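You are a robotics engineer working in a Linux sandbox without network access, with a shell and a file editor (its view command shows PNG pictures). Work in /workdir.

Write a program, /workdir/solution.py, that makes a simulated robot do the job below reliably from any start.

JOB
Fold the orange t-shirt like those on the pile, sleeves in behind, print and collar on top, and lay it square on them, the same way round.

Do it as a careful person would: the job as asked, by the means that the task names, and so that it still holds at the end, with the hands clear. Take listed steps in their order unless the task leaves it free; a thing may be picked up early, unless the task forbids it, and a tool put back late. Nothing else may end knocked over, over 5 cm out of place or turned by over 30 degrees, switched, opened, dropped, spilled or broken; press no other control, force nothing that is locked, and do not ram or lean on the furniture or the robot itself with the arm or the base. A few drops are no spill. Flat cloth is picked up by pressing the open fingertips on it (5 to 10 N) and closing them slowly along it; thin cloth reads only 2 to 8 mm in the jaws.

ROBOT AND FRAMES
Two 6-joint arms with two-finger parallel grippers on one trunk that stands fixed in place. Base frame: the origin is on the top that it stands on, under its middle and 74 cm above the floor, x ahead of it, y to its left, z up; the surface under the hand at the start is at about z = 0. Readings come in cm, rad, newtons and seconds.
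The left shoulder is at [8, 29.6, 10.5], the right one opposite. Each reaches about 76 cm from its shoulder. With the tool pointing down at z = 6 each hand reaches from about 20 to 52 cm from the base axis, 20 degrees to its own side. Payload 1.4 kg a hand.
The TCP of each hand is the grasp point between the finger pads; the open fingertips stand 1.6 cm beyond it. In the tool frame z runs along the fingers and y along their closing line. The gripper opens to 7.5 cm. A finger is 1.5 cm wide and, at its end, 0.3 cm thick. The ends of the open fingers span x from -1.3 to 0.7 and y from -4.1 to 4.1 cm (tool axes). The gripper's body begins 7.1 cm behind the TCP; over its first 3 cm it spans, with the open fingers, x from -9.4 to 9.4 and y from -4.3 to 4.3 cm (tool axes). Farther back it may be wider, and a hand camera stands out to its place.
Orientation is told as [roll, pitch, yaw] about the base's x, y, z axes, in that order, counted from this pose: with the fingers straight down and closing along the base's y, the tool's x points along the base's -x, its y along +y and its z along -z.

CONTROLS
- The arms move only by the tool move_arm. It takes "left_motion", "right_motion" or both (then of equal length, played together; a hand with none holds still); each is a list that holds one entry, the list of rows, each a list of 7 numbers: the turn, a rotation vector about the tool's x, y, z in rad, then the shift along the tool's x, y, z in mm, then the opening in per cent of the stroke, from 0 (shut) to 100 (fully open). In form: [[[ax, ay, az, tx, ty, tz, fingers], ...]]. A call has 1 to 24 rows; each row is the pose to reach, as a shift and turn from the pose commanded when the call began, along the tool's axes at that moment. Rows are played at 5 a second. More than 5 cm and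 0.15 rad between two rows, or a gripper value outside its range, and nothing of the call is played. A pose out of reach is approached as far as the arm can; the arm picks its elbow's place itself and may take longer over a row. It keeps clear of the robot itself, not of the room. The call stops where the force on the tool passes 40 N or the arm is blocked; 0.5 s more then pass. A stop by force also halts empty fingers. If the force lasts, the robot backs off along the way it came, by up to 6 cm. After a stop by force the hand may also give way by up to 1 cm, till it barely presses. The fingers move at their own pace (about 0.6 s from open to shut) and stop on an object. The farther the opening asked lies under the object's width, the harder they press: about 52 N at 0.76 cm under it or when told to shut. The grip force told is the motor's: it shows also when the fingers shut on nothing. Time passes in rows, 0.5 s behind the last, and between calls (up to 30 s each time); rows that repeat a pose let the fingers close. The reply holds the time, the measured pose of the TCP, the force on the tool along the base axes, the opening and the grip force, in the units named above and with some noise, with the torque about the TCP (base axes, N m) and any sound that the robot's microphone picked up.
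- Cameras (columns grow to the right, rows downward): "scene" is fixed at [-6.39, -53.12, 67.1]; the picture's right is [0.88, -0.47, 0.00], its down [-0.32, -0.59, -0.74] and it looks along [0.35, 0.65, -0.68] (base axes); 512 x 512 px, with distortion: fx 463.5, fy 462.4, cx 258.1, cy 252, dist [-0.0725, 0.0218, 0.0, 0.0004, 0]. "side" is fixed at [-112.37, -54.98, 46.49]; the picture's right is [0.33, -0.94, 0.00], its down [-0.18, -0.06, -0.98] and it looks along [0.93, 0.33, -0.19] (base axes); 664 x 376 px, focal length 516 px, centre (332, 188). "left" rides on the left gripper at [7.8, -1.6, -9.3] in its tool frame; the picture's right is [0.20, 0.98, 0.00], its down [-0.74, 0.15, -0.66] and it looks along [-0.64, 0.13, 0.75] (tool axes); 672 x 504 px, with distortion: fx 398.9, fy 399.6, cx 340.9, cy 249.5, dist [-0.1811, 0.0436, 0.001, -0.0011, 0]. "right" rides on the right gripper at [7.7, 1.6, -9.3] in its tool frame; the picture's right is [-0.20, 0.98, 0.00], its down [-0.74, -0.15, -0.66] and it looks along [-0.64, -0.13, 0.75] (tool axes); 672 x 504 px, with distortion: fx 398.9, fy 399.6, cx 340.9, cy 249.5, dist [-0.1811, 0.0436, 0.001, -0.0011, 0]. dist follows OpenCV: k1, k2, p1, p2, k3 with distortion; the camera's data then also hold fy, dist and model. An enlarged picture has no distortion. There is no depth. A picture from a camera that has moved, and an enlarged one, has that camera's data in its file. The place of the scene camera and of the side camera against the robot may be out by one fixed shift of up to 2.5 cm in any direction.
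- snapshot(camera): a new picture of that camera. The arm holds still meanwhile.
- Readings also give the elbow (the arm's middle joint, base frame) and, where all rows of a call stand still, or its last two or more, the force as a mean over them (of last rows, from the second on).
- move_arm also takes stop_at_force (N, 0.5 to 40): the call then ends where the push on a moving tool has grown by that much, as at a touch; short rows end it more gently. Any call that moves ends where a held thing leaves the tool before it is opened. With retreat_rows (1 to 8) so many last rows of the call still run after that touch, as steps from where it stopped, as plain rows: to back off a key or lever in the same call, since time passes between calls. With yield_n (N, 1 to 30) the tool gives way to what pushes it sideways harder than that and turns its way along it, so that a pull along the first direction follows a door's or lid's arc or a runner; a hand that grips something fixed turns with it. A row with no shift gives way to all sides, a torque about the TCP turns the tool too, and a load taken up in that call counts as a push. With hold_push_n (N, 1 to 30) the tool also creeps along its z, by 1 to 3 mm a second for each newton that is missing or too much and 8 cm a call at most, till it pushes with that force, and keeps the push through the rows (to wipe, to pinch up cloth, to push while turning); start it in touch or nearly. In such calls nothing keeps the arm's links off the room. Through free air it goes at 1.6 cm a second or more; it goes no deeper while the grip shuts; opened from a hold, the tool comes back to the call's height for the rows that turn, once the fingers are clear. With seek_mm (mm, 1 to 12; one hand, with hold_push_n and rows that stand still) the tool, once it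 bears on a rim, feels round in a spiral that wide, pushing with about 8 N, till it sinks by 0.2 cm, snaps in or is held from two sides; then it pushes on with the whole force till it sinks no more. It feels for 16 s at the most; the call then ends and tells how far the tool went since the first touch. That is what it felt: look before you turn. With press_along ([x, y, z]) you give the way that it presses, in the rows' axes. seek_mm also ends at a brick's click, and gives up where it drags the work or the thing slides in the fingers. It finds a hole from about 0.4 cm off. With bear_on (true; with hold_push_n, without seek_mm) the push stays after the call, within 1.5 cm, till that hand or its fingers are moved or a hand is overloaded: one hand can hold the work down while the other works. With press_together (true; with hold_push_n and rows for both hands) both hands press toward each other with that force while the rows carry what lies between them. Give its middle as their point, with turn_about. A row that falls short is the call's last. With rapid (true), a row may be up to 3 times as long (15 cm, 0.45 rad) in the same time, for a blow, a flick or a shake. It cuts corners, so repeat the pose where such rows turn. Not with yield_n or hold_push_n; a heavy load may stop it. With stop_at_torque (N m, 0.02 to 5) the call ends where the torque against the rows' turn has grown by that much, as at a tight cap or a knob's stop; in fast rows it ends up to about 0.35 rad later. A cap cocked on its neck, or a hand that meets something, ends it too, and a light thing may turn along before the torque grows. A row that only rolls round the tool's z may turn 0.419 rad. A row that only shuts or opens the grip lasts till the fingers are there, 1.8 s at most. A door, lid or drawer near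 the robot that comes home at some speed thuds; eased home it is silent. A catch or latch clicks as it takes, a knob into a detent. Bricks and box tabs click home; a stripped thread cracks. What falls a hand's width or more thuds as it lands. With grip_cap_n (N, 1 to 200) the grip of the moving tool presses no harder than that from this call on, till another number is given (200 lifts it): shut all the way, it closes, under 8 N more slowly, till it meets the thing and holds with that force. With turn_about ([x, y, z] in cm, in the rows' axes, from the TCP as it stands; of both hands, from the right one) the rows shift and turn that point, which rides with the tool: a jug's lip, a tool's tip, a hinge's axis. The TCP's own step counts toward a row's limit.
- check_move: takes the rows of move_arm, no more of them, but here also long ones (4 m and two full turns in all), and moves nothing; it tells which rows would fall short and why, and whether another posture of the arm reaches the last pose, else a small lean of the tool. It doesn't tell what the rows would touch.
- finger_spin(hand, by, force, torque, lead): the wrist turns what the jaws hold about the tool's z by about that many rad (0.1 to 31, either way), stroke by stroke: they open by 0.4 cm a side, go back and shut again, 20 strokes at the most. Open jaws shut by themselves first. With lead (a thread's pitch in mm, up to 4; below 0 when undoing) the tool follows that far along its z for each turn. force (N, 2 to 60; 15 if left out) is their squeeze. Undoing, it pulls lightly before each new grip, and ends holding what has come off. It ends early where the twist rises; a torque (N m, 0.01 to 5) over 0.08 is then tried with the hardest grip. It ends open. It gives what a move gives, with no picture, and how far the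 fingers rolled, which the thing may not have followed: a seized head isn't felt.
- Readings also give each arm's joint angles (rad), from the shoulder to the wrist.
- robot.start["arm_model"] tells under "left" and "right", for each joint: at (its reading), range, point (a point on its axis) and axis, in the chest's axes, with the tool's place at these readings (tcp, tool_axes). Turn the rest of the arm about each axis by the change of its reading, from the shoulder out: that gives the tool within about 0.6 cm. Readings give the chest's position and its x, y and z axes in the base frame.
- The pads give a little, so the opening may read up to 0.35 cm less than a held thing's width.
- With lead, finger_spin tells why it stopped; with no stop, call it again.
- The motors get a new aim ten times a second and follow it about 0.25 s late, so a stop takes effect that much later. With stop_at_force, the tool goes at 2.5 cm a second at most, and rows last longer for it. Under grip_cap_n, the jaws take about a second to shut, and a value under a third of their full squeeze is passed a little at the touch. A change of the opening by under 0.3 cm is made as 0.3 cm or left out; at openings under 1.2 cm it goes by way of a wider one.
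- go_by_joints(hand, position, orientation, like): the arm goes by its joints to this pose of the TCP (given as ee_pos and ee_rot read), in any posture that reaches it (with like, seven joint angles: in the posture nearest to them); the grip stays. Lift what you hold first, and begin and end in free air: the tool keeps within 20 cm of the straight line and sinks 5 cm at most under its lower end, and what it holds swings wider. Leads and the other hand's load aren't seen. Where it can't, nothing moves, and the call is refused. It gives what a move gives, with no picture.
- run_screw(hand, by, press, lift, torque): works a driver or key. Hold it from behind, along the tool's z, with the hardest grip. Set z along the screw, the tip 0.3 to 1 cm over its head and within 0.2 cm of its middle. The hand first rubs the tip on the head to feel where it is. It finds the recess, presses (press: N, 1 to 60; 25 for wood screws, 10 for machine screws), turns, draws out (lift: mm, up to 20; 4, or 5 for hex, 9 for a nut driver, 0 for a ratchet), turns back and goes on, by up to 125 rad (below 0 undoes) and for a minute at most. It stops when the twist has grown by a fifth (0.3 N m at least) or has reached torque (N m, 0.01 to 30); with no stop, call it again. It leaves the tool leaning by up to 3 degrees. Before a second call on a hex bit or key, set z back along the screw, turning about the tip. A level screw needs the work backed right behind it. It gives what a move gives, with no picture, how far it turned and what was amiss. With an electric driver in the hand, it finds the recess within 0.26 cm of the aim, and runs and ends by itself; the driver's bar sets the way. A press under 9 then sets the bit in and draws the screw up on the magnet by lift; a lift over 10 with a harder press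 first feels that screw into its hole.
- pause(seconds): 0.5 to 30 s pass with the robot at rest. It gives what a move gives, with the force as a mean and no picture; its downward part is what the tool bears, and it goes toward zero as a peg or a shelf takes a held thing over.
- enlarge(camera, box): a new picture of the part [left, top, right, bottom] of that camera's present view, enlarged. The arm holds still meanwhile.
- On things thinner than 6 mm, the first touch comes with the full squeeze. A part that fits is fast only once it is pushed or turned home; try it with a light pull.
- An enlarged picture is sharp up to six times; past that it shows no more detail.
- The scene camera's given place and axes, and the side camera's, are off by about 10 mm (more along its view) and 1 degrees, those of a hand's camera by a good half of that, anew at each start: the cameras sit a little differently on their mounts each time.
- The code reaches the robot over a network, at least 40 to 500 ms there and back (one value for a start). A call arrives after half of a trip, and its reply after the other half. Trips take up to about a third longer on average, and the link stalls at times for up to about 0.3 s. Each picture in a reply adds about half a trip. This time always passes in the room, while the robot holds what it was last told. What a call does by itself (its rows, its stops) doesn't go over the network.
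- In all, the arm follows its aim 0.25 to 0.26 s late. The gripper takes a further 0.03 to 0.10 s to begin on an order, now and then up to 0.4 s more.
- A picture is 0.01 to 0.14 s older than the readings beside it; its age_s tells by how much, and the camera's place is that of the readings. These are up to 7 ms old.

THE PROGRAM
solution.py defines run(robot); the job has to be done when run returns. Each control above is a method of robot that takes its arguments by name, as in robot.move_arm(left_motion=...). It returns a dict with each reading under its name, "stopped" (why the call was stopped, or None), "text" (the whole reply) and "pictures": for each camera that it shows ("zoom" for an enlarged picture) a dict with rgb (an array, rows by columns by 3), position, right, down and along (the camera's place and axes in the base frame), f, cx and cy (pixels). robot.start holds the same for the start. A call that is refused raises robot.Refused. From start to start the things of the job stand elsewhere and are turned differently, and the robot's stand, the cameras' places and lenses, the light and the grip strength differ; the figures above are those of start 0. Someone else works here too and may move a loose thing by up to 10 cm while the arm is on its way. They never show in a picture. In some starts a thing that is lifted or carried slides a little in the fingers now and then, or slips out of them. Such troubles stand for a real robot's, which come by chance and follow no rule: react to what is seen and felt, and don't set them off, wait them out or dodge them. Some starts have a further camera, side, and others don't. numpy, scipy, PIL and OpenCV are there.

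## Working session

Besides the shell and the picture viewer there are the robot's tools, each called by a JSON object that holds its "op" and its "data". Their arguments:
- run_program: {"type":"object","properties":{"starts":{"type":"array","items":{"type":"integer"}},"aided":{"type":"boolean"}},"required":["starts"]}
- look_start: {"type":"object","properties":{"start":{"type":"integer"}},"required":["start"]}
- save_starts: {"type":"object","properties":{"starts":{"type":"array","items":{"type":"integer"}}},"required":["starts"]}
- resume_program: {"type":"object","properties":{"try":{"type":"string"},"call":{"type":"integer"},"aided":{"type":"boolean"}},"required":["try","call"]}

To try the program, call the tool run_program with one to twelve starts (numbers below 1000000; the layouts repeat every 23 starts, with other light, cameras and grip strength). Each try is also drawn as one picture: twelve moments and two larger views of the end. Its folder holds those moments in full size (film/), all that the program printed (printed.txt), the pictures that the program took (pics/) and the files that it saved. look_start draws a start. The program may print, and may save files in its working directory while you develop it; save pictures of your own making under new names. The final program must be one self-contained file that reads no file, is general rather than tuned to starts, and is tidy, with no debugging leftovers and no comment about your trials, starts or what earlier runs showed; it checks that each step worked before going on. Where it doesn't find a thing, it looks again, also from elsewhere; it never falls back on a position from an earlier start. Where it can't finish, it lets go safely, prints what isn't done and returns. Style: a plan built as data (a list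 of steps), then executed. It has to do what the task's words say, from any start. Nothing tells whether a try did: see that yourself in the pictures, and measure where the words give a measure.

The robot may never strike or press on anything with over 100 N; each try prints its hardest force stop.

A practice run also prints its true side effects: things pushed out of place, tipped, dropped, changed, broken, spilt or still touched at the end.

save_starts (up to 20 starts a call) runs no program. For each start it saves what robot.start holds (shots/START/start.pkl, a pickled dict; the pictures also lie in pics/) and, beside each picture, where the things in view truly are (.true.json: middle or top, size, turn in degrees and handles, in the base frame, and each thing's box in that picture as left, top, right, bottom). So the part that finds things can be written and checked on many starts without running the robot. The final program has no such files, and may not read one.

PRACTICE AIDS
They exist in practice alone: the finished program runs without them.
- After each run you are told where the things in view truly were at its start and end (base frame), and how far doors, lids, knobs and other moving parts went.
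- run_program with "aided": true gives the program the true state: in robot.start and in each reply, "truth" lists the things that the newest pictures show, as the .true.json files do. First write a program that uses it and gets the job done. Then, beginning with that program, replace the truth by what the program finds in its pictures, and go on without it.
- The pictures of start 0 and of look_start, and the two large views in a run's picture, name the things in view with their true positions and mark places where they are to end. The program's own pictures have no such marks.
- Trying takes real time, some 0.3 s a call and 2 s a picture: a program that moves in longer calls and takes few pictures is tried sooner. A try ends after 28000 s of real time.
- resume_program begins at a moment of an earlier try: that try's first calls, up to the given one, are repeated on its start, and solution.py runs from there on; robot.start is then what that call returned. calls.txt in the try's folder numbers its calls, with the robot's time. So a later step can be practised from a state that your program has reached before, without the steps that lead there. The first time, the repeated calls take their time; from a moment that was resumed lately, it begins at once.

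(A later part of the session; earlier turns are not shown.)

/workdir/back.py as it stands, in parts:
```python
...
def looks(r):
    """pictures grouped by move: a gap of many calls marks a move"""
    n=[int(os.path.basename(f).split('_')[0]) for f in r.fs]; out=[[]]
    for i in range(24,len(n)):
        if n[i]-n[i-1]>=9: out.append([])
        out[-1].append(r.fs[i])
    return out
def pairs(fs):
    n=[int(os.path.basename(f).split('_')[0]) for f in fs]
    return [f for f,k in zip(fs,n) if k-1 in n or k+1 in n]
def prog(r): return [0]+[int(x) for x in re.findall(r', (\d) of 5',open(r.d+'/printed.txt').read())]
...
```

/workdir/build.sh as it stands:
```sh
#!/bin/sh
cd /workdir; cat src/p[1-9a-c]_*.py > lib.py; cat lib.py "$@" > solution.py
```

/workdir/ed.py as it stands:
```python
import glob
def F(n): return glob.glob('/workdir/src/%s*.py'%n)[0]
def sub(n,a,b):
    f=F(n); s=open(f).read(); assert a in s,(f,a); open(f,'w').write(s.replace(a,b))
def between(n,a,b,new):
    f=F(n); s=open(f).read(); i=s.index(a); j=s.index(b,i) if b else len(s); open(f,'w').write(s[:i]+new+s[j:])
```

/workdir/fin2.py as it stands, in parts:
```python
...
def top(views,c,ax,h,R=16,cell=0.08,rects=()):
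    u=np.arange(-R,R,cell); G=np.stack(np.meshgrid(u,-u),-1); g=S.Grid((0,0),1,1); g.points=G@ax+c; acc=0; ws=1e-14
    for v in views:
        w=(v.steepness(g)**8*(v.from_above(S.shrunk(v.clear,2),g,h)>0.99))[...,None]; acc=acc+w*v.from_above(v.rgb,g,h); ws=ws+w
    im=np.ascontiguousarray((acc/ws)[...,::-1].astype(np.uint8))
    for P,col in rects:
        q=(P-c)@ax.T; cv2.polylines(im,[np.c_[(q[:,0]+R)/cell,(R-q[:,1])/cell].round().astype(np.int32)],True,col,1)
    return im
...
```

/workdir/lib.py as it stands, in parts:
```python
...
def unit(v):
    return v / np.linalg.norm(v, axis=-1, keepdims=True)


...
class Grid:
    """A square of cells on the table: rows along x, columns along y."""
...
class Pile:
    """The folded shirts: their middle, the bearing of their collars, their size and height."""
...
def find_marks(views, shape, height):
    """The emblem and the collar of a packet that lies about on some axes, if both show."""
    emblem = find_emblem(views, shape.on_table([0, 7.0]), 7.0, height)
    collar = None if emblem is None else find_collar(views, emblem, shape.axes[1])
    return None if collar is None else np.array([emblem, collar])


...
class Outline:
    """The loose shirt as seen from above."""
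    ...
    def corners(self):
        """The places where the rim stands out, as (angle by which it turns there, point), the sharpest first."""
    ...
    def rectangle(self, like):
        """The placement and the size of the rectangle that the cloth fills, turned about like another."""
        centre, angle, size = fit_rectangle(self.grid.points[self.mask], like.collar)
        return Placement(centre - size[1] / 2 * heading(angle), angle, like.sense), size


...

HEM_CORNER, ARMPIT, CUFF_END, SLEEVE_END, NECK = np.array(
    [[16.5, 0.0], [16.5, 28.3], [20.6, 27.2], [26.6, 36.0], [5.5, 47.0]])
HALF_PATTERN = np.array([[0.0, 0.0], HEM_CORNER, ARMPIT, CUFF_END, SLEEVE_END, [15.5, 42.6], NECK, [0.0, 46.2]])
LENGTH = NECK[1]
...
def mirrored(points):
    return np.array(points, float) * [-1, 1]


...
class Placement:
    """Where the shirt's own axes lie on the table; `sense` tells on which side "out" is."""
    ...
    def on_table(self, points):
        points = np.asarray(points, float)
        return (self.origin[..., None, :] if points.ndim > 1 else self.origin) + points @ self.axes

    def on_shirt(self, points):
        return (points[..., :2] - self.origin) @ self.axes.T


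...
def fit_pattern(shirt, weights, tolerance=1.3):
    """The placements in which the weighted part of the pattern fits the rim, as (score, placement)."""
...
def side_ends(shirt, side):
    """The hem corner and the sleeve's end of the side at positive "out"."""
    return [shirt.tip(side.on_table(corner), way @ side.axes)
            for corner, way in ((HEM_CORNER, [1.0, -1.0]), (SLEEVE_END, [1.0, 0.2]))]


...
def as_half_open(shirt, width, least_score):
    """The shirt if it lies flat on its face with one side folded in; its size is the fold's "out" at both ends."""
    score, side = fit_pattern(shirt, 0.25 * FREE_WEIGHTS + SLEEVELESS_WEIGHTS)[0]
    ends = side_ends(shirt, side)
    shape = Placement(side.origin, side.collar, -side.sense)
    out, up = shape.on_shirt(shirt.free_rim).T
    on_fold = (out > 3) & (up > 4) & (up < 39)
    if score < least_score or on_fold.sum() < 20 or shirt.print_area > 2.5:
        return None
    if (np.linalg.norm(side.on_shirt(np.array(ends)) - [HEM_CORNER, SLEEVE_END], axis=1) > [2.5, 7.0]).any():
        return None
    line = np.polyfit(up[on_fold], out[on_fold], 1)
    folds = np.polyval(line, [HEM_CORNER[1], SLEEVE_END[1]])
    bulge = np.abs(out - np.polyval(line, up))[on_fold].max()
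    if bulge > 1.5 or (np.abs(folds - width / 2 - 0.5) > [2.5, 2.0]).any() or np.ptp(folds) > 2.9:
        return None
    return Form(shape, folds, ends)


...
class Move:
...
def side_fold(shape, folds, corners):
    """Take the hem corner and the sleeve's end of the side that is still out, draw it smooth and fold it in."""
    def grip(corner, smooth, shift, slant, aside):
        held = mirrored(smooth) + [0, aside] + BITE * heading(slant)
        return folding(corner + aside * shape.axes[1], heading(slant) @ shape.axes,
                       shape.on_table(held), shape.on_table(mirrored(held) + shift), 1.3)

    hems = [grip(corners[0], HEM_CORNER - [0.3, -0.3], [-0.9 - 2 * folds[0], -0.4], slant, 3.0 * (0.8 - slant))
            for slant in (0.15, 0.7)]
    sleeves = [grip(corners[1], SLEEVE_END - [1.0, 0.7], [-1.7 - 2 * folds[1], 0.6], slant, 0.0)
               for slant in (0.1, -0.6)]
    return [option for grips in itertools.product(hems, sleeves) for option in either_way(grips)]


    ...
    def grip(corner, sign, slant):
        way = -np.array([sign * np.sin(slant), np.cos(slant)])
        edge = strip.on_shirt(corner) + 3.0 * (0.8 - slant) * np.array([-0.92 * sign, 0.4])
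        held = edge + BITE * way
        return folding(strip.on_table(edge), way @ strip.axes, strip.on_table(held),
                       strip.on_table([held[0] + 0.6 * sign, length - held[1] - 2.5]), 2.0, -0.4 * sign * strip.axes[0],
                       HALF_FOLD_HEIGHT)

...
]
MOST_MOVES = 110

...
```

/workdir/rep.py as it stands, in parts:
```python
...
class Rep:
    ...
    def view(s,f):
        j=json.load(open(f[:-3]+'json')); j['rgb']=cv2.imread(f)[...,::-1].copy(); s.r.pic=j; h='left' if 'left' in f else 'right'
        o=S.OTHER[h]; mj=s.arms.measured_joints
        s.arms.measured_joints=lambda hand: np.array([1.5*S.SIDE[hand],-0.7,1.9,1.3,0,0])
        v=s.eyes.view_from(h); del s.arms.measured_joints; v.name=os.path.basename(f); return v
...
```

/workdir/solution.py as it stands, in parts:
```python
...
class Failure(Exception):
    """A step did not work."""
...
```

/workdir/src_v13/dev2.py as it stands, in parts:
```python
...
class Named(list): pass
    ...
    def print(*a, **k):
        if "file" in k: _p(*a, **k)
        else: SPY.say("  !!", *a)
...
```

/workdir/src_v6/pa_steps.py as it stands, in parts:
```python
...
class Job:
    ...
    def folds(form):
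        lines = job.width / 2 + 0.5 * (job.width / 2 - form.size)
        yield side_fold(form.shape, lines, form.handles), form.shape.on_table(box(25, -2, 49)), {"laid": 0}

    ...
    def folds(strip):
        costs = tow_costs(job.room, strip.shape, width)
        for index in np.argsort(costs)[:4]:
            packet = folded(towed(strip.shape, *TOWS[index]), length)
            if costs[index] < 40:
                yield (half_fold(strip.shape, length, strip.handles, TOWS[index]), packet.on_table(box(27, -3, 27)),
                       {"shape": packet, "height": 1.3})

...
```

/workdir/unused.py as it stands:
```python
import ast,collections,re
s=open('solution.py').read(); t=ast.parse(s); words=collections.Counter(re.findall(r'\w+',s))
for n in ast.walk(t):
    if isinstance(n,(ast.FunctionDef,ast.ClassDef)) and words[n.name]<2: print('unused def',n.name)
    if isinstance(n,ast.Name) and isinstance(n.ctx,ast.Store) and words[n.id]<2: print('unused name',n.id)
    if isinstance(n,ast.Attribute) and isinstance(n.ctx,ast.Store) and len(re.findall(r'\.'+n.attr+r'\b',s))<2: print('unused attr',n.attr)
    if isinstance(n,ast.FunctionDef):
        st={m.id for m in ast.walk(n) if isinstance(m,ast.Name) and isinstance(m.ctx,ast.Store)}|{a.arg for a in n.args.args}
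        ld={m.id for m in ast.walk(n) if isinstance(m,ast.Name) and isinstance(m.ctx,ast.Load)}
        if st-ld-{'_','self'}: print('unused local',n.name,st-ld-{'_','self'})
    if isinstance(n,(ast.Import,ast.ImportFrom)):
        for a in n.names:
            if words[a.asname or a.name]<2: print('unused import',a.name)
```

View /workdir/v/m_a.png

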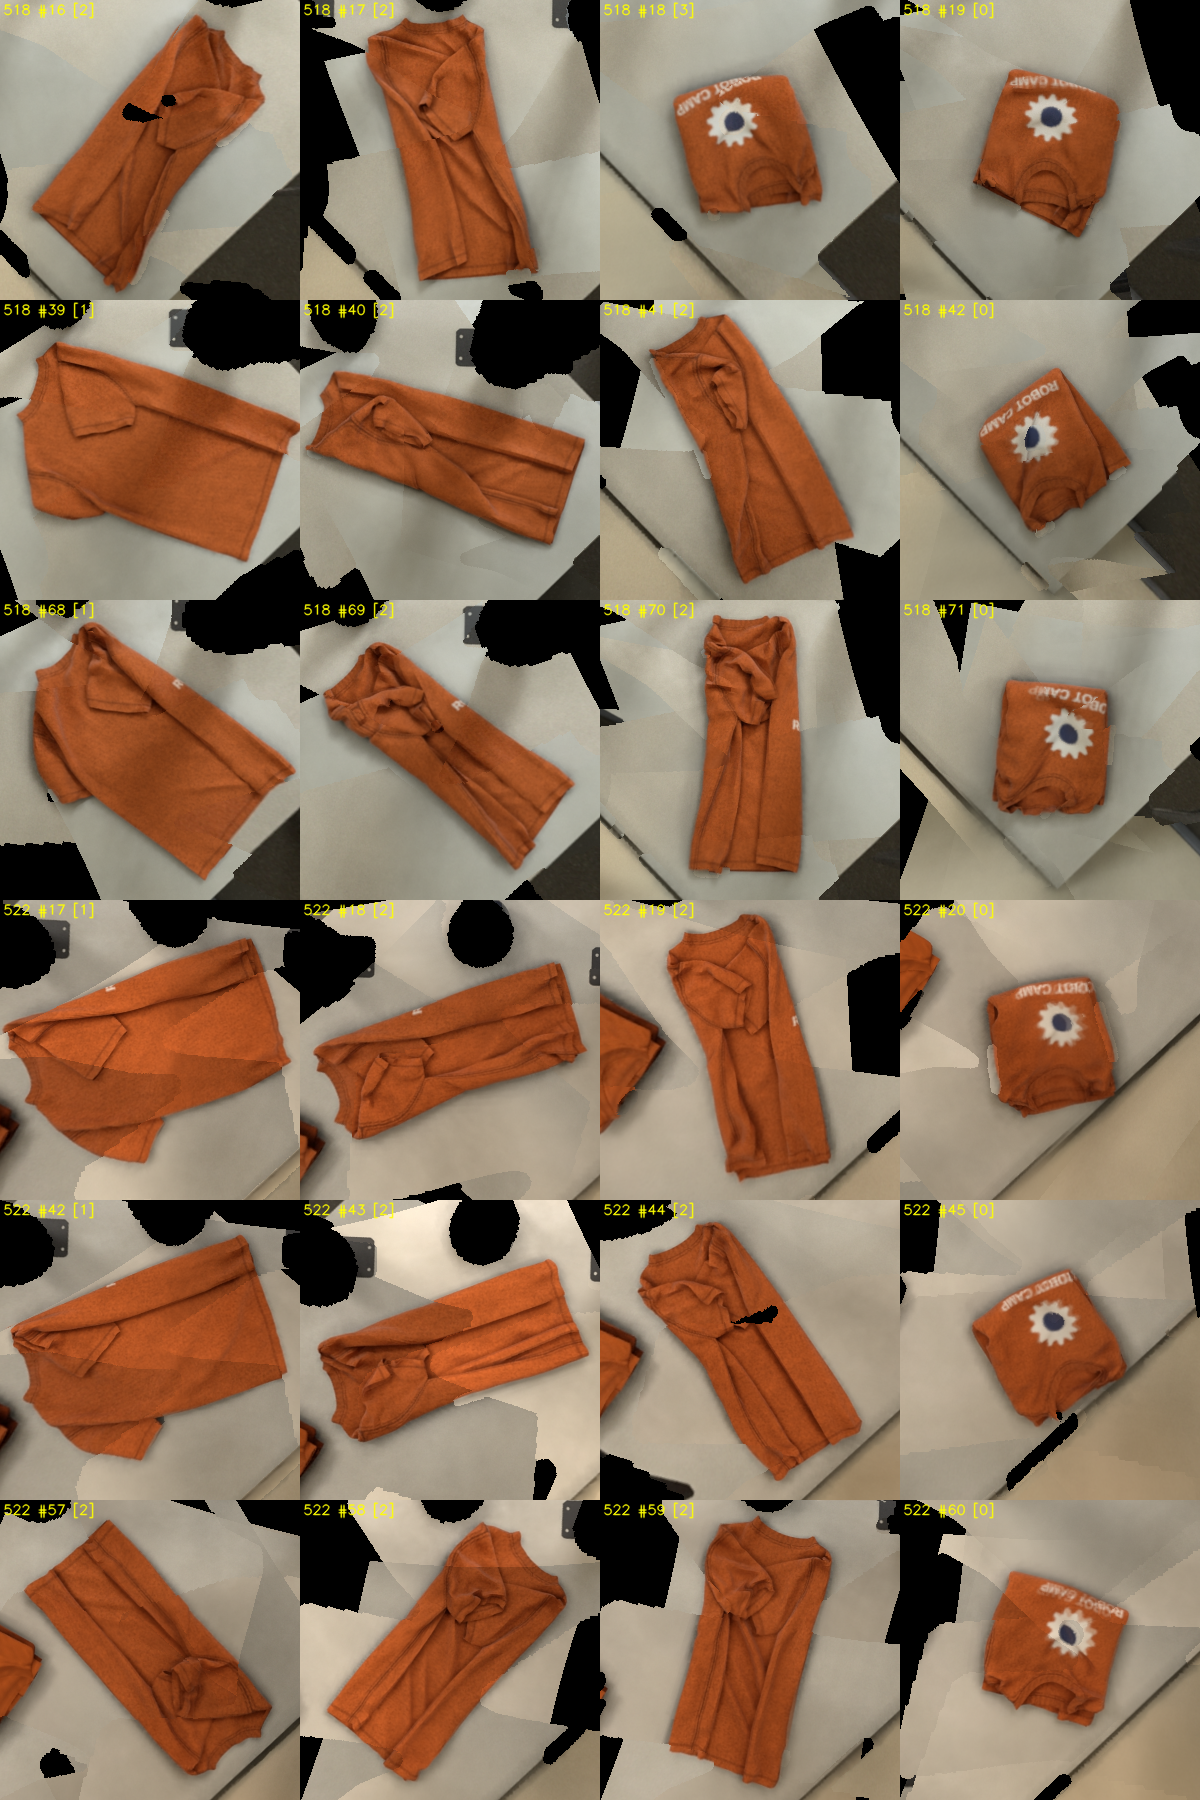

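View /workdir/v/m_b.png

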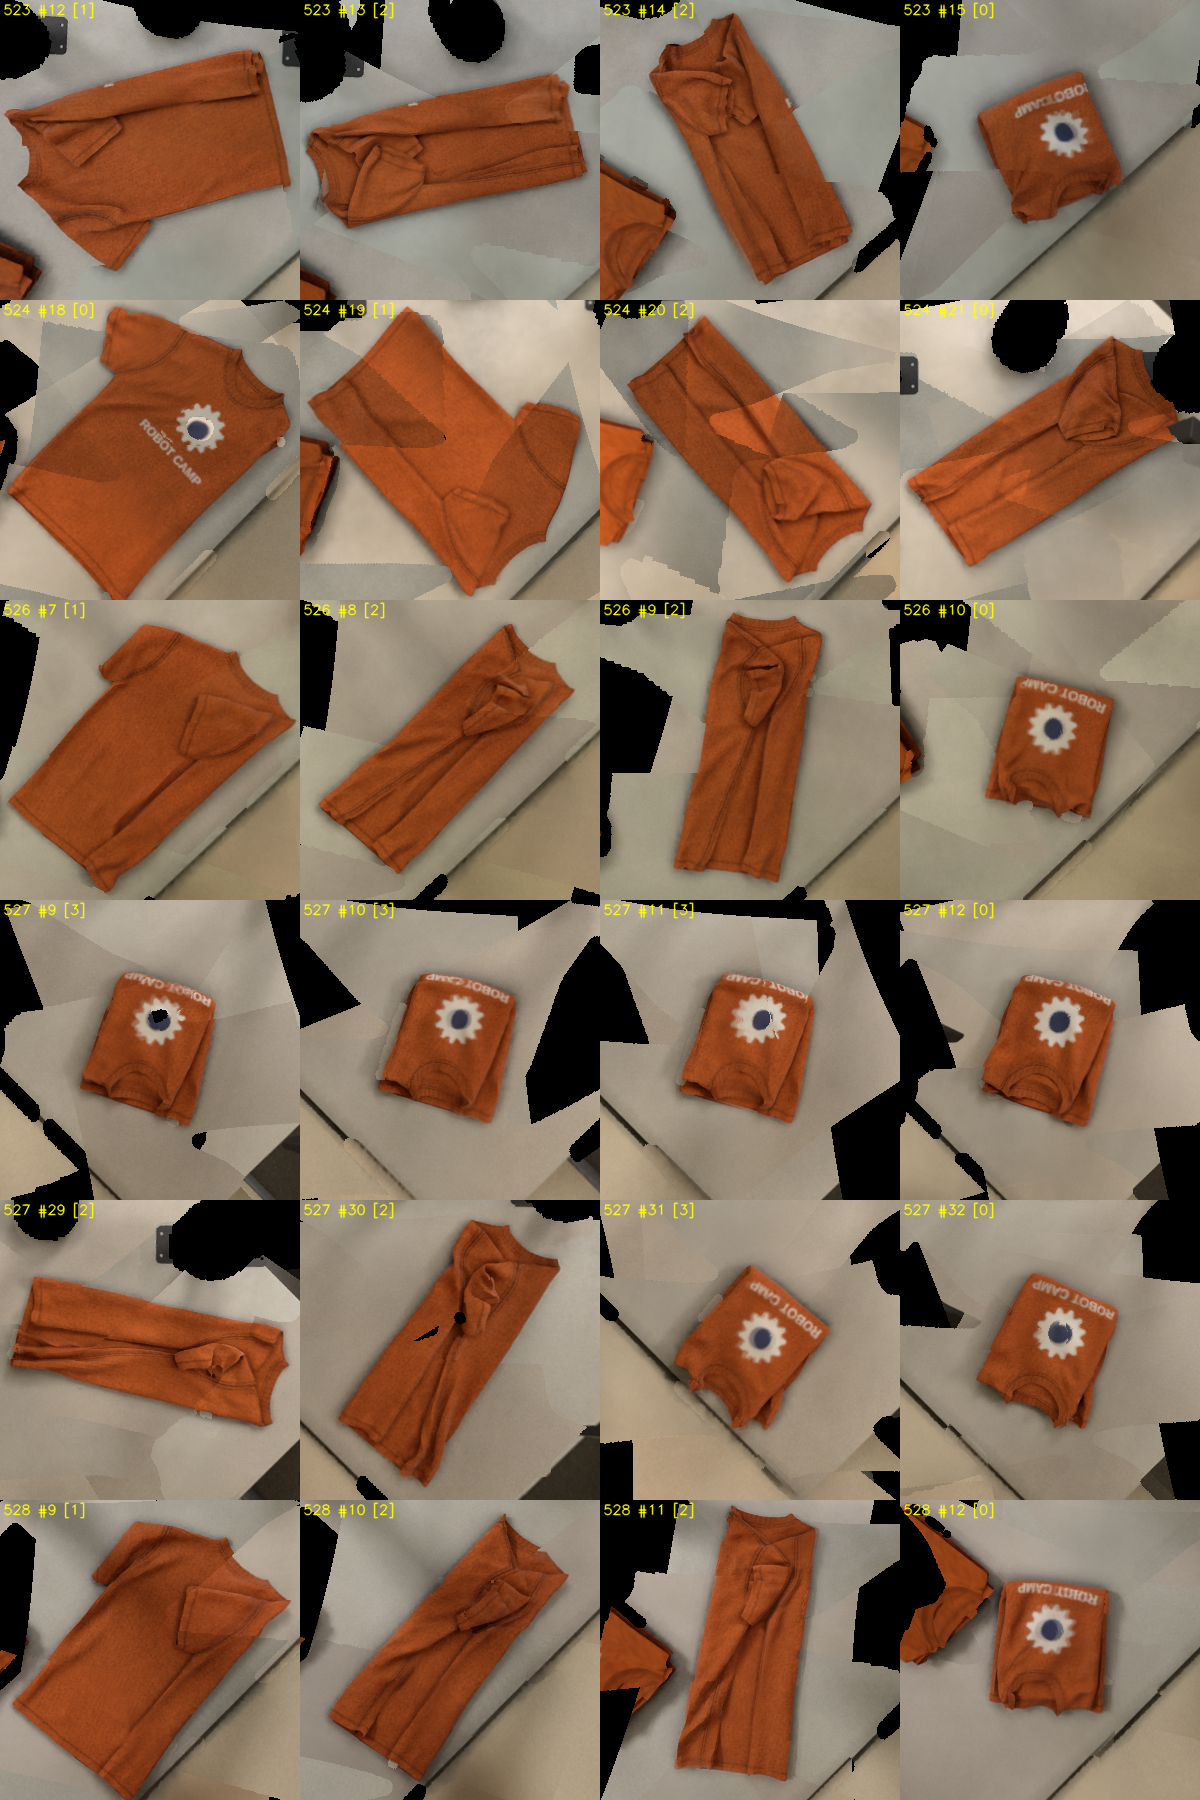

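```bash
cd /workdir && export OMP_NUM_THREADS=1 && for s in runs/046_*; do echo $s $(stat -c %y $s/printed.txt | cut -c12-19) $(stat -c %y $s/film.png | cut -c12-19) $(stat -c %y $s/pics/$(ls $s/pics | sort -n | tail -1) | cut -c12-19) $(grep -c After $s/printed.txt); done; cat > half.py <<'EOF'
from back import *
for s in map(int,sys.argv[1:]):
    r=Rep(s); L=looks(r); P=prog(r)
    if s==519: P=P[:26]+P[27:]
    m,c,n,p,y=E[s]; rough=S.Pile(np.array(p),np.radians(y+88),np.array([20.5,22.1]),4.0)
    def O(j,h): vs=[r.view(f) for f in pairs(L[j])[:6]]; return S.Outline(vs,S.Grid((28,0),58,0.25),rough,h)
    for k in range(1,len(P)):
        if P[k]==1:
            o=O(k,0.4); sc,side=S.fit_pattern(o,0.25*S.FREE_WEIGHTS+S.SLEEVELESS_WEIGHTS)[0]; sh=S.Placement(side.origin,side.collar,-side.sense)
            out,up=sh.on_shirt(o.free_rim).T; on=(out>3)&(up>4)&(up<39); folds=np.polyval(np.polyfit(up[on],out[on],1),[0,36])
            line='%d #%d sc %.2f folds %s print %.1f ends %s %s'%(s,k,sc,folds,o.print_area,*(side.on_shirt(np.array(S.side_ends(o,side)))-[S.HEM_CORNER,S.SLEEVE_END]))
            ims=[top(o.views,sh.on_table([-6,23]),sh.axes,0.8,27,0.2)]
            o2=O(k+1,0.4); s2,size=o2.rectangle(sh); out,up=s2.on_shirt(o2.rim).T
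            line+=' | strip %s w %s'%(size,np.array([np.ptp(out[np.abs(up-u)<1]) for u in (4,23,40)])); ims.append(top(o2.views,s2.on_table([0,23]),s2.axes,0.8,27,0.2)[:,60:210])
            j=k+2
            while P[j]==2: j+=1
            o3=O(j,1.3); best=None
            for a in np.arange(4)*np.pi/2:
                s3,size=o3.rectangle(S.Placement((0,0),a,-sh.sense)); mk=S.find_marks(o3.views,s3,2.5)
                if mk is not None and (best is None or abs(s3.on_shirt(mk)[1,1]-20.7)+abs(np.diff(s3.on_shirt(mk)[:,1])[0]-13.7)+0.3*abs(s3.on_shirt(mk)[1,0])<best[0]): best=abs(s3.on_shirt(mk)[1,1]-20.7)+abs(np.diff(s3.on_shirt(mk)[:,1])[0]-13.7)+0.3*abs(s3.on_shirt(mk)[1,0]),size,s3.on_shirt(mk)
            print(line,'| packet',*((best[1],*best[2]) if best else ()),'OK' if P[j]==3 else 'no')
            im=np.concatenate(ims,1); cv2.putText(im,'%d #%d %s'%(s,k,'OK' if P[j]==3 else 'no'),(3,15),0,0.5,(0,255,255)); cv2.imwrite('v/h%d_%02d.png'%(s,k),im)
EOF
rm -f v/h5*; (python half.py 518 519 520 521 523 >/tmp/a.txt 2>&1 & python half.py 522 524 525 526 527 528 >/tmp/b.txt 2>&1; wait); cat /tmp/a.txt /tmp/b.txt
```

```text
runs/046_start518 03:46:54 00:00:00 00:00:00 95
runs/046_start519 02:38:51 00:00:00 00:00:00 49
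runs/046_start520 02:30:49 00:00:00 00:00:00 41
runs/046_start521 02:01:07 00:00:00 00:00:00 30
runs/046_start522 03:43:08 00:00:00 00:00:00 99
runs/046_start523 01:55:42 00:00:00 00:00:00 26
runs/046_start524 02:25:49 00:00:00 00:00:00 42
runs/046_start525 01:32:00 00:00:00 00:00:00 17
runs/046_start526 02:12:42 00:00:00 00:00:00 31
runs/046_start527 03:16:50 00:00:00 00:00:00 65
runs/046_start528 01:51:28 00:00:00 00:00:00 25
518 #14 sc 0.84 folds [ 7.8 10. ] print 0.0 ends [-0.4  0. ] [-3.3 -2.8] | strip [18.7 46.9] w [17.9 18.1 19.8] | packet [22.  22.1] [1.5 5.6] [-1.4 19.3] OK
518 #39 sc 0.87 folds [11.2 10.9] print 0.0 ends [-0.3 -0.1] [-6.2  1.5] | strip [18.9 47.1] w [20.5 18.2 16.7] | packet [20.9 21.8] [-0.5  7.7] [-3.6 21. ] no
518 #68 sc 0.78 folds [11.   8.2] print 0.0 ends [-0.6  0.3] [-5.3 -4.1] | strip [17.1 45.4] w [18.7 16.3 17. ] | packet [19.6 23. ] [3.  8.5] [ 0.3 21.9] no
518 #89 sc 0.88 folds [ 7.7 10.3] print 0.0 ends [-0.9 -1. ] [-4.7  1. ] | strip [18.3 47. ] w [18.  18.9 18. ] | packet [21.3 22.6] [0.6 8.1] [-0.1 21.9] OK
519 #5 sc 0.89 folds [11.3 10.6] print 0.0 ends [-0.   0.3] [-5.5 -0.4] | strip [18.2 46.8] w [19.8 17.7 16.6] | packet [19.6 23. ] [-1. 10.] [-4.6 23.5] no
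519 #15 sc 0.89 folds [ 8.7 10.9] print 0.0 ends [-0.6  0.1] [-3.7 -0.1] | strip [20.2 47.3] w [16.8 19.1 19.9] | packet no
519 #43 sc 0.82 folds [8.1 9.3] print 0.0 ends [-0.4  1. ] [-1.4 -3.4] | strip [18.9 47.4] w [16.8 18.3 20. ] | packet [20.9 21.5] [1.2 7.8] [-0.4 21.3] OK
520 #36 sc 0.87 folds [10.3 10. ] print 0.0 ends [-0.5  0.6] [-2.4 -1.4] | strip [18.5 47.5] w [18.7 18.3 18.9] | packet [19.8 22.2] [1.1 8.9] [ 1.2 21.9] OK
Traceback (most recent call last):
  File "/workdir/half.py", line 9, in <module>
    o=O(k,0.4); sc,side=S.fit_pattern(o,0.25*S.FREE_WEIGHTS+S.SLEEVELESS_WEIGHTS)[0]; sh=S.Placement(side.origin,side.collar,-side.sense)
  File "/workdir/half.py", line 6, in O
    def O(j,h): vs=[r.view(f) for f in pairs(L[j])[:6]]; return S.Outline(vs,S.Grid((28,0),58,0.25),rough,h)
                                                                ~~~~~~~~~^^^^^^^^^^^^^^^^^^^^^^^^^^^^^^^^^^^
  File "/workdir/lib.py", line 884, in __init__
    raise Failure("the shirt is not to be seen")
lib.Failure: the shirt is not to be seen
522 #17 sc 0.80 folds [9.4 9.2] print 0.0 ends [-1.2  0.1] [-3.8 -3.1] | strip [18.3 47.3] w [18.2 17.6 18.8] | packet [21.  20.8] [2.2 5.4] [ 0.6 18.8] no
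522 #42 sc 0.84 folds [11.   8.8] print 0.0 ends [-0.6  0.6] [-4.1 -3.9] | strip [19.2 46.3] w [19.3 18.4 19.8] | packet [21.5 21. ] [2.7 6. ] [ 1.5 19.8] no
522 #56 sc 0.91 folds [12. 10.] print 0.0 ends [-0.4  0.5] [-1.6 -2.7] | strip [20.8 46.3] w [20.7 20.9 20.1] | packet [23.1 21.7] [2.  6.7] [ 4.1 19.5] no
522 #93 sc 0.83 folds [10.2  9.3] print 0.0 ends [-0.8  0.3] [-5.5  0.3] | strip [18.4 46.8] w [19.7 17.8 17.2] | packet [20.4 22.2] [1.2 7.7] [-1.7 21.1] OK
524 #19 sc 0.91 folds [ 9.7 10.1] print 0.0 ends [ 0.3 -0.6] [-1.3 -0.5] | strip [20.3 47. ] w [19.9 20.3 20.7] | packet no
524 #36 sc 0.82 folds [9.8 9.1] print 0.0 ends [-1.3  0.4] [-3.7 -1. ] | strip [20.7 48.7] w [20.  18.8 23. ] | packet [20.4 22.5] [2.1 8.2] [-0.2 21.6] OK
525 #10 sc 0.87 folds [7.6 9.6] print 0.0 ends [-0.7 -0.6] [-2.2 -0.3] | strip [18.9 47.4] w [17.4 19.2 19.6] | packet [20.1 21.1] [0.8 6.6] [-0.1 20.4] OK
526 #7 sc 0.85 folds [ 8.3 10.9] print 0.0 ends [-0.3 -0. ] [-6.2  1. ] | strip [18.3 47.3] w [18.9 18.1 17.7] | packet [18.9 21.9] [-0.5  7.4] [-1.9 21.3] no
526 #25 sc 0.87 folds [10.8 10.3] print 0.0 ends [-0.7  0.3] [-4.  -1.6] | strip [18.8 47.5] w [19.7 18.5 18.7] | packet [21.  23.1] [0.7 8.7] [-0.2 22.4] OK
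527 #5 sc 0.86 folds [10.8 10.2] print 0.0 ends [-0.4  0. ] [-6.1 -0.8] | strip [17.7 47.7] w [18.5 17.6 17.2] | packet [20.1 21.4] [0.5 6.4] [ 0.2 20.4] OK
527 #28 sc 0.88 folds [ 9.  11.2] print 0.0 ends [-0.4 -0.6] [-6.1 -0.5] | strip [17.6 47.3] w [16.8 17.5 18.1] | packet [19.6 23.3] [-0.3  8.8] [-0.6 22.5] OK
527 #57 sc 0.88 folds [11.2 11.4] print 0.0 ends [-0.3 -0.2] [-4.7 -0. ] | strip [19.9 47.7] w [20.5 19.7 19.8] | packet [20.8 23.3] [0.1 8.3] [-0.8 22. ] OK
528 #9 sc 0.88 folds [11.  10.1] print 0.0 ends [-0.   0.2] [-6.1  1.3] | strip [18.8 47.5] w [20.8 18.  16.9] | packet [19.9 22.2] [-0.2  7.3] [-2.5 21.1] no
528 #19 sc 0.87 folds [ 9.7 10.4] print 0.0 ends [-0.1 -0.1] [-3.6  1.4] | strip [19.2 47.6] w [19.6 19.5 18.6] | packet [21.2 22.4] [1.5 8. ] [-0.6 21.2] OK
```

```bash
cd /workdir && export OMP_NUM_THREADS=1 && python half.py 523 > /tmp/c.txt; cat /tmp/c.txt; python - <<'EOF'
import re,numpy as np
R=[]
for l in open('/tmp/a.txt').readlines()+open('/tmp/b.txt').readlines()+open('/tmp/c.txt').readlines():
    if ' sc ' in l and not l.startswith('524 #36'): R.append([float(x) for x in re.findall(r'-?\d+\.?\d*',l)][:15])
R=np.array(R); f0,f1=R[:,3],R[:,4]; t=-(R[:,8:10]@[0.86,-0.511]); res=R[:,14]-(f0+(f1-f0)*40/36)-(9.4+0.6*(9.4-f1))
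p=np.polyfit(t,res,1); print(len(R),'slope,offset',p,'zero at',-p[1]/p[0],'r',np.corrcoef(t,res)[0,1],'sd',res.std(),(res-np.polyval(p,t)).std(),'hem w',R[:,12].mean(),R[:,12].std(),'mid',R[:,13].mean(),'shoulder',R[:,14].mean())
print('hem width on first fold',np.polyfit(f0,R[:,12],1),np.corrcoef(f0,R[:,12])[0,1],f0.mean())
EOF
cat > t2.py <<'EOF'
from ed import *
sub('p6','''HEM_CORNER, ARMPIT, CUFF_END, SLEEVE_END, NECK = np.array(
    [[16.5, 0.0], [16.5, 28.3], [20.6, 27.2], [26.6, 36.0], [5.5, 47.0]])''','''HEM_CORNER, ARMPIT, CUFF_END, SLEEVE_END, SHOULDER, NECK = np.array(
    [[16.5, 0.0], [16.5, 28.3], [20.6, 27.2], [26.6, 36.0], [15.5, 42.6], [5.5, 47.0]])''')
sub('p6','SLEEVE_END, [15.5, 42.6], NECK','SLEEVE_END, SHOULDER, NECK')
sub('p6','(np.abs(folds - width / 2 - 0.5) > [2.5, 2.0])','(np.abs(folds - width / 2 - [0.5, 1.0]) > [2.5, 1.5])')
sub('p8','''draw it smooth and fold it in."""''','''draw it smooth and fold it in.

    The more of the sleeve is tucked under, the less far it is carried."""''')
sub('p8','''    sleeves = [grip(corners[1], SLEEVE_END - [1.0, 0.7], [-1.7 - 2 * folds[1], 0.6], slant, 0.0)''',
'''    tucked = (SLEEVE_END - mirrored(shape.on_shirt(corners[1]))) @ unit(SLEEVE_END - SHOULDER)
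    sleeves = [grip(corners[1], SLEEVE_END - [1.0, 0.7], [0.7 - tucked - 2 * folds[1], 0.6], slant, 0.0)''')
sub('pb','MOST_MOVES = 110','MOST_MOVES = 160')
EOF
python t2.py
```

```text
523 #12 sc 0.84 folds [9.7 8.9] print 0.0 ends [-0.1  0.2] [-2.5 -0.9] | strip [19.4 47. ] w [19.7 19.7 19.1] | packet [21.8 20.5] [-1.8  6.8] [-2.5 20. ] no
523 #20 sc 0.83 folds [11.2 10. ] print 0.0 ends [0.  0.2] [-0.7 -1.1] | strip [20.3 46.8] w [20.  20.6 20.1] | packet [22.8 21.9] [0.  6.6] [ 1.4 20.5] OK
23 slope,offset [-0.60245663  1.36827331] zero at 2.2711565240180476 r -0.903487989636308 sd 1.32753095091384 0.568997563649568 hem w 18.995652173913044 1.2400835388653617 mid 18.621739130434783 shoulder 18.66521739130435
hem width on first fold [ 0.72756892 11.79271984] 0.7727619457977891 9.899999999999999
```

```bash
cd /workdir && export OMP_NUM_THREADS=1 && ./build.sh && cp solution.py solution_v14.py && rm -rf src_v14 && cp -r src src_v14 && python unused.py; awk 'length>120' solution.py; (timeout 40 python dry4.py 1 0 2 & timeout 40 python dry4.py 1 1; wait); cat > src/x6.py <<'EOF'


import time
_execute, _began = execute, time.time()


def execute(job, plan):
    for done in _execute(job, plan):
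        yield done
        if done < len(plan) and time.time() - _began > 5050 + 120 * done:
            raise Failure("the practice time is up")
EOF
./build.sh src/x6.py; python -c "import solution"; diff solution_v13.py solution.py | grep -c '^>'
```

```text
unused def run
L0 F0.2/2 slide0.6(28,-77) H2.1/13 D3.4/20 short 1.0 cpu5
L2 F0.2/6 slide0.6(18,73) H1.8/12 D3.3/6 short 1.9 cpu8
L1 F0.2/2 slide0.1(10,-36) H2.1/12 slide1.8(11,-46) slide0.4(1,-3) D3.0/6 short 3.6 cpu14
21
```

{"op": "run_program", "data": {"starts": [529,530,531]}}

```text
start 529: the program ran to its end; ended at 1889 s after 1129 calls; force stops 0; side effects: none; picture: runs/048_start529/film.png
truly, at the start (base frame, cm): orange t-shirt middle [16.4, -9.9, 2.6], its own corners (two of the hem, then the upper outer ends) [[12.0, -12.3, 0.2], [17.9, -10.2, 2.7], [4.0, -11.7, 0.2], [21.2, -17.2, 0.1]], the middle of its top edge [13.4, 2.3, 0.3], 20% lying open; folded orange t-shirt middle [40.2, -42.7, 3.1], turned -52.0 degrees; folded orange t-shirt middle [40.2, -43.0, 1.0], turned -54.0 degrees
truly, at the end (base frame, cm): orange t-shirt middle [29.5, -2.7, 2.1], its own corners (two of the hem, then the upper outer ends) [[24.6, 23.2, 2.5], [28.8, -6.9, 3.0], [21.8, -7.7, 0.3], [25.7, -12.9, 3.7]], the middle of its top edge [25.0, -5.2, 0.7], 26% lying open
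 steps are done.
After move 6, 0 of 5 steps are done.
After move 7, 0 of 5 steps are done.
After move 8, 0 of 5 steps are done.
After move 9, 0 of 5 steps are done.
After move 10, 0 of 5 steps are done.
After move 11, 1 of 5 steps are done.
After move 12, 2 of 5 steps are done.
After move 13, 2 of 5 steps are done.
After move 14, 0 of 5 steps are done.
After move 15, 0 of 5 steps are done.
After move 16, 0 of 5 steps are done.
After move 17, 0 of 5 steps are done.
After move 18, 0 of 5 steps are done.
After move 19, 0 of 5 steps are done.
After move 20, 0 of 5 steps are done.
After move 21, 0 of 5 steps are done.
After move 22, 0 of 5 steps are done.
After move 23, 0 of 5 steps are done.
After move 24, 0 of 5 steps are done.
After move 25, 0 of 5 steps are done.
After move 26, 0 of 5 steps are done.
After move 27, 0 of 5 steps are done.
After move 28, 0 of 5 steps are done.
After move 29, 0 of 5 steps are done.
After move 30, 0 of 5 steps are done.
After move 31, 0 of 5 steps are done.
After move 32, 0 of 5 steps are done.
After move 33, 0 of 5 steps are done.
After move 34, 0 of 5 steps are done.
A move had to be broken off: a pinch took too little cloth.
After move 35, 0 of 5 steps are done.
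After move 36, 0 of 5 steps are done.
After move 37, 0 of 5 steps are done.
After move 38, 0 of 5 steps are done.
After move 39, 0 of 5 steps are done.
After move 40, 0 of 5 steps are done.
After move 41, 0 of 5 steps are done.
After move 42, 0 of 5 steps are done.
After move 43, 0 of 5 steps are done.
After move 44, 1 of 5 steps are done.
After move 45, 2 of 5 steps are done.
After move 46, 2 of 5 steps are done.
After move 47, 0 of 5 steps are done.
After move 48, 0 of 5 steps are done.
After move 49, 0 of 5 steps are done.
After move 50, 0 of 5 steps are done.
After move 51, 0 of 5 steps are done.
After move 52, 0 of 5 steps are done.
After move 53, 1 of 5 steps are done.
After move 54, 2 of 5 steps are done.
After move 55, 2 of 5 steps are done.
After move 56, 3 of 5 steps are done.
After move 57, 3 of 5 steps are done.
After move 58, 4 of 5 steps are done.
A move had to be broken off: a pinch took too little cloth.
After move 59, 4 of 5 steps are done.
After move 60, 0 of 5 steps are done.
After move 61, 0 of 5 steps are done.
After move 62, 0 of 5 steps are done.
Stopped: the practice time is up. Not done: spread the shirt on its face and fold one side in; fold its other side in; fold its collar over onto its hem; lay it on the pile; set it square on the pile.

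start 530: the program ran to its end; ended at 561 s after 308 calls; force stops 0; side effects: none; picture: runs/048_start530/film.png
truly, at the start (base frame, cm): orange t-shirt middle [23.8, 13.0, 2.6], its own corners (two of the hem, then the upper outer ends) [[23.3, 18.0, 0.2], [23.0, 11.8, 2.7], [27.0, 25.2, 0.2], [15.2, 11.4, 0.1]], the middle of its top edge [36.3, 11.1, 0.3], 20% lying open
truly, at the end (base frame, cm): orange t-shirt middle [-17.8, -20.7, 5.6], its own corners (two of the hem, then the upper outer ends) [[-7.7, -22.1, 4.8], [-9.2, -27.1, 5.2], [-19.3, -19.6, 4.7], [-15.6, -25.3, 5.6]], the middle of its top edge [-7.9, -24.7, 4.9], 24% lying open; folded orange t-shirt middle [-19.2, -19.8, 3.1], turned -105.0 degrees; folded orange t-shirt middle [-19.3, -19.3, 1.0], turned -107.0 degrees
After move 1, 0 of 5 steps are done.
After move 2, 0 of 5 steps are done.
A move had to be broken off: a pinch took too little cloth.
After move 3, 0 of 5 steps are done.
After move 4, 0 of 5 steps are done.
After move 5, 0 of 5 steps are done.
After move 6, 0 of 5 steps are done.
After move 7, 1 of 5 steps are done.
After move 8, 2 of 5 steps are done.
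After move 9, 2 of 5 steps are done.
After move 10, 3 of 5 steps are done.
After move 11, 3 of 5 steps are done.
After move 12, 4 of 5 steps are done.
After move 13, 5 of 5 steps are done.
The shirt is folded and lies square on the pile.

start 531: the program ran to its end; ended at 459 s after 280 calls; force stops 0; side effects: none; picture: runs/048_start531/film.png
truly, at the start (base frame, cm): orange t-shirt middle [19.9, -1.0, 2.6], its own corners (two of the hem, then the upper outer ends) [[15.3, 0.6, 0.2], [20.7, -2.3, 2.7], [10.2, 7.0, 0.2], [17.8, -9.5, 0.1]], the middle of its top edge [27.0, 9.5, 0.3], 20% lying open; folded orange t-shirt middle [23.3, -51.9, 3.1], turned -107.0 degrees; folded orange t-shirt middle [23.2, -51.6, 1.0], turned -109.0 degrees
truly, at the end (base frame, cm): orange t-shirt middle [22.2, -51.6, 5.4], its own corners (two of the hem, then the upper outer ends) [[36.2, -49.7, 4.7], [31.3, -56.7, 4.8], [24.6, -48.1, 6.5], [23.4, -56.1, 5.0]], the middle of its top edge [33.0, -54.3, 4.9], 27% lying open; folded orange t-shirt middle [23.3, -51.9, 3.1], turned -107.0 degrees; folded orange t-shirt middle [23.2, -51.6, 1.0], turned -109.0 degrees
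After move 1, 0 of 5 steps are done.
After move 2, 0 of 5 steps are done.
After move 3, 0 of 5 steps are done.
After move 4, 0 of 5 steps are done.
After move 5, 0 of 5 steps are done.
After move 6, 1 of 5 steps are done.
After move 7, 2 of 5 steps are done.
After move 8, 2 of 5 steps are done.
After move 9, 3 of 5 steps are done.
After move 10, 3 of 5 steps are done.
After move 11, 4 of 5 steps are done.
After move 12, 5 of 5 steps are done.
The shirt is folded and lies square on the pile.
```

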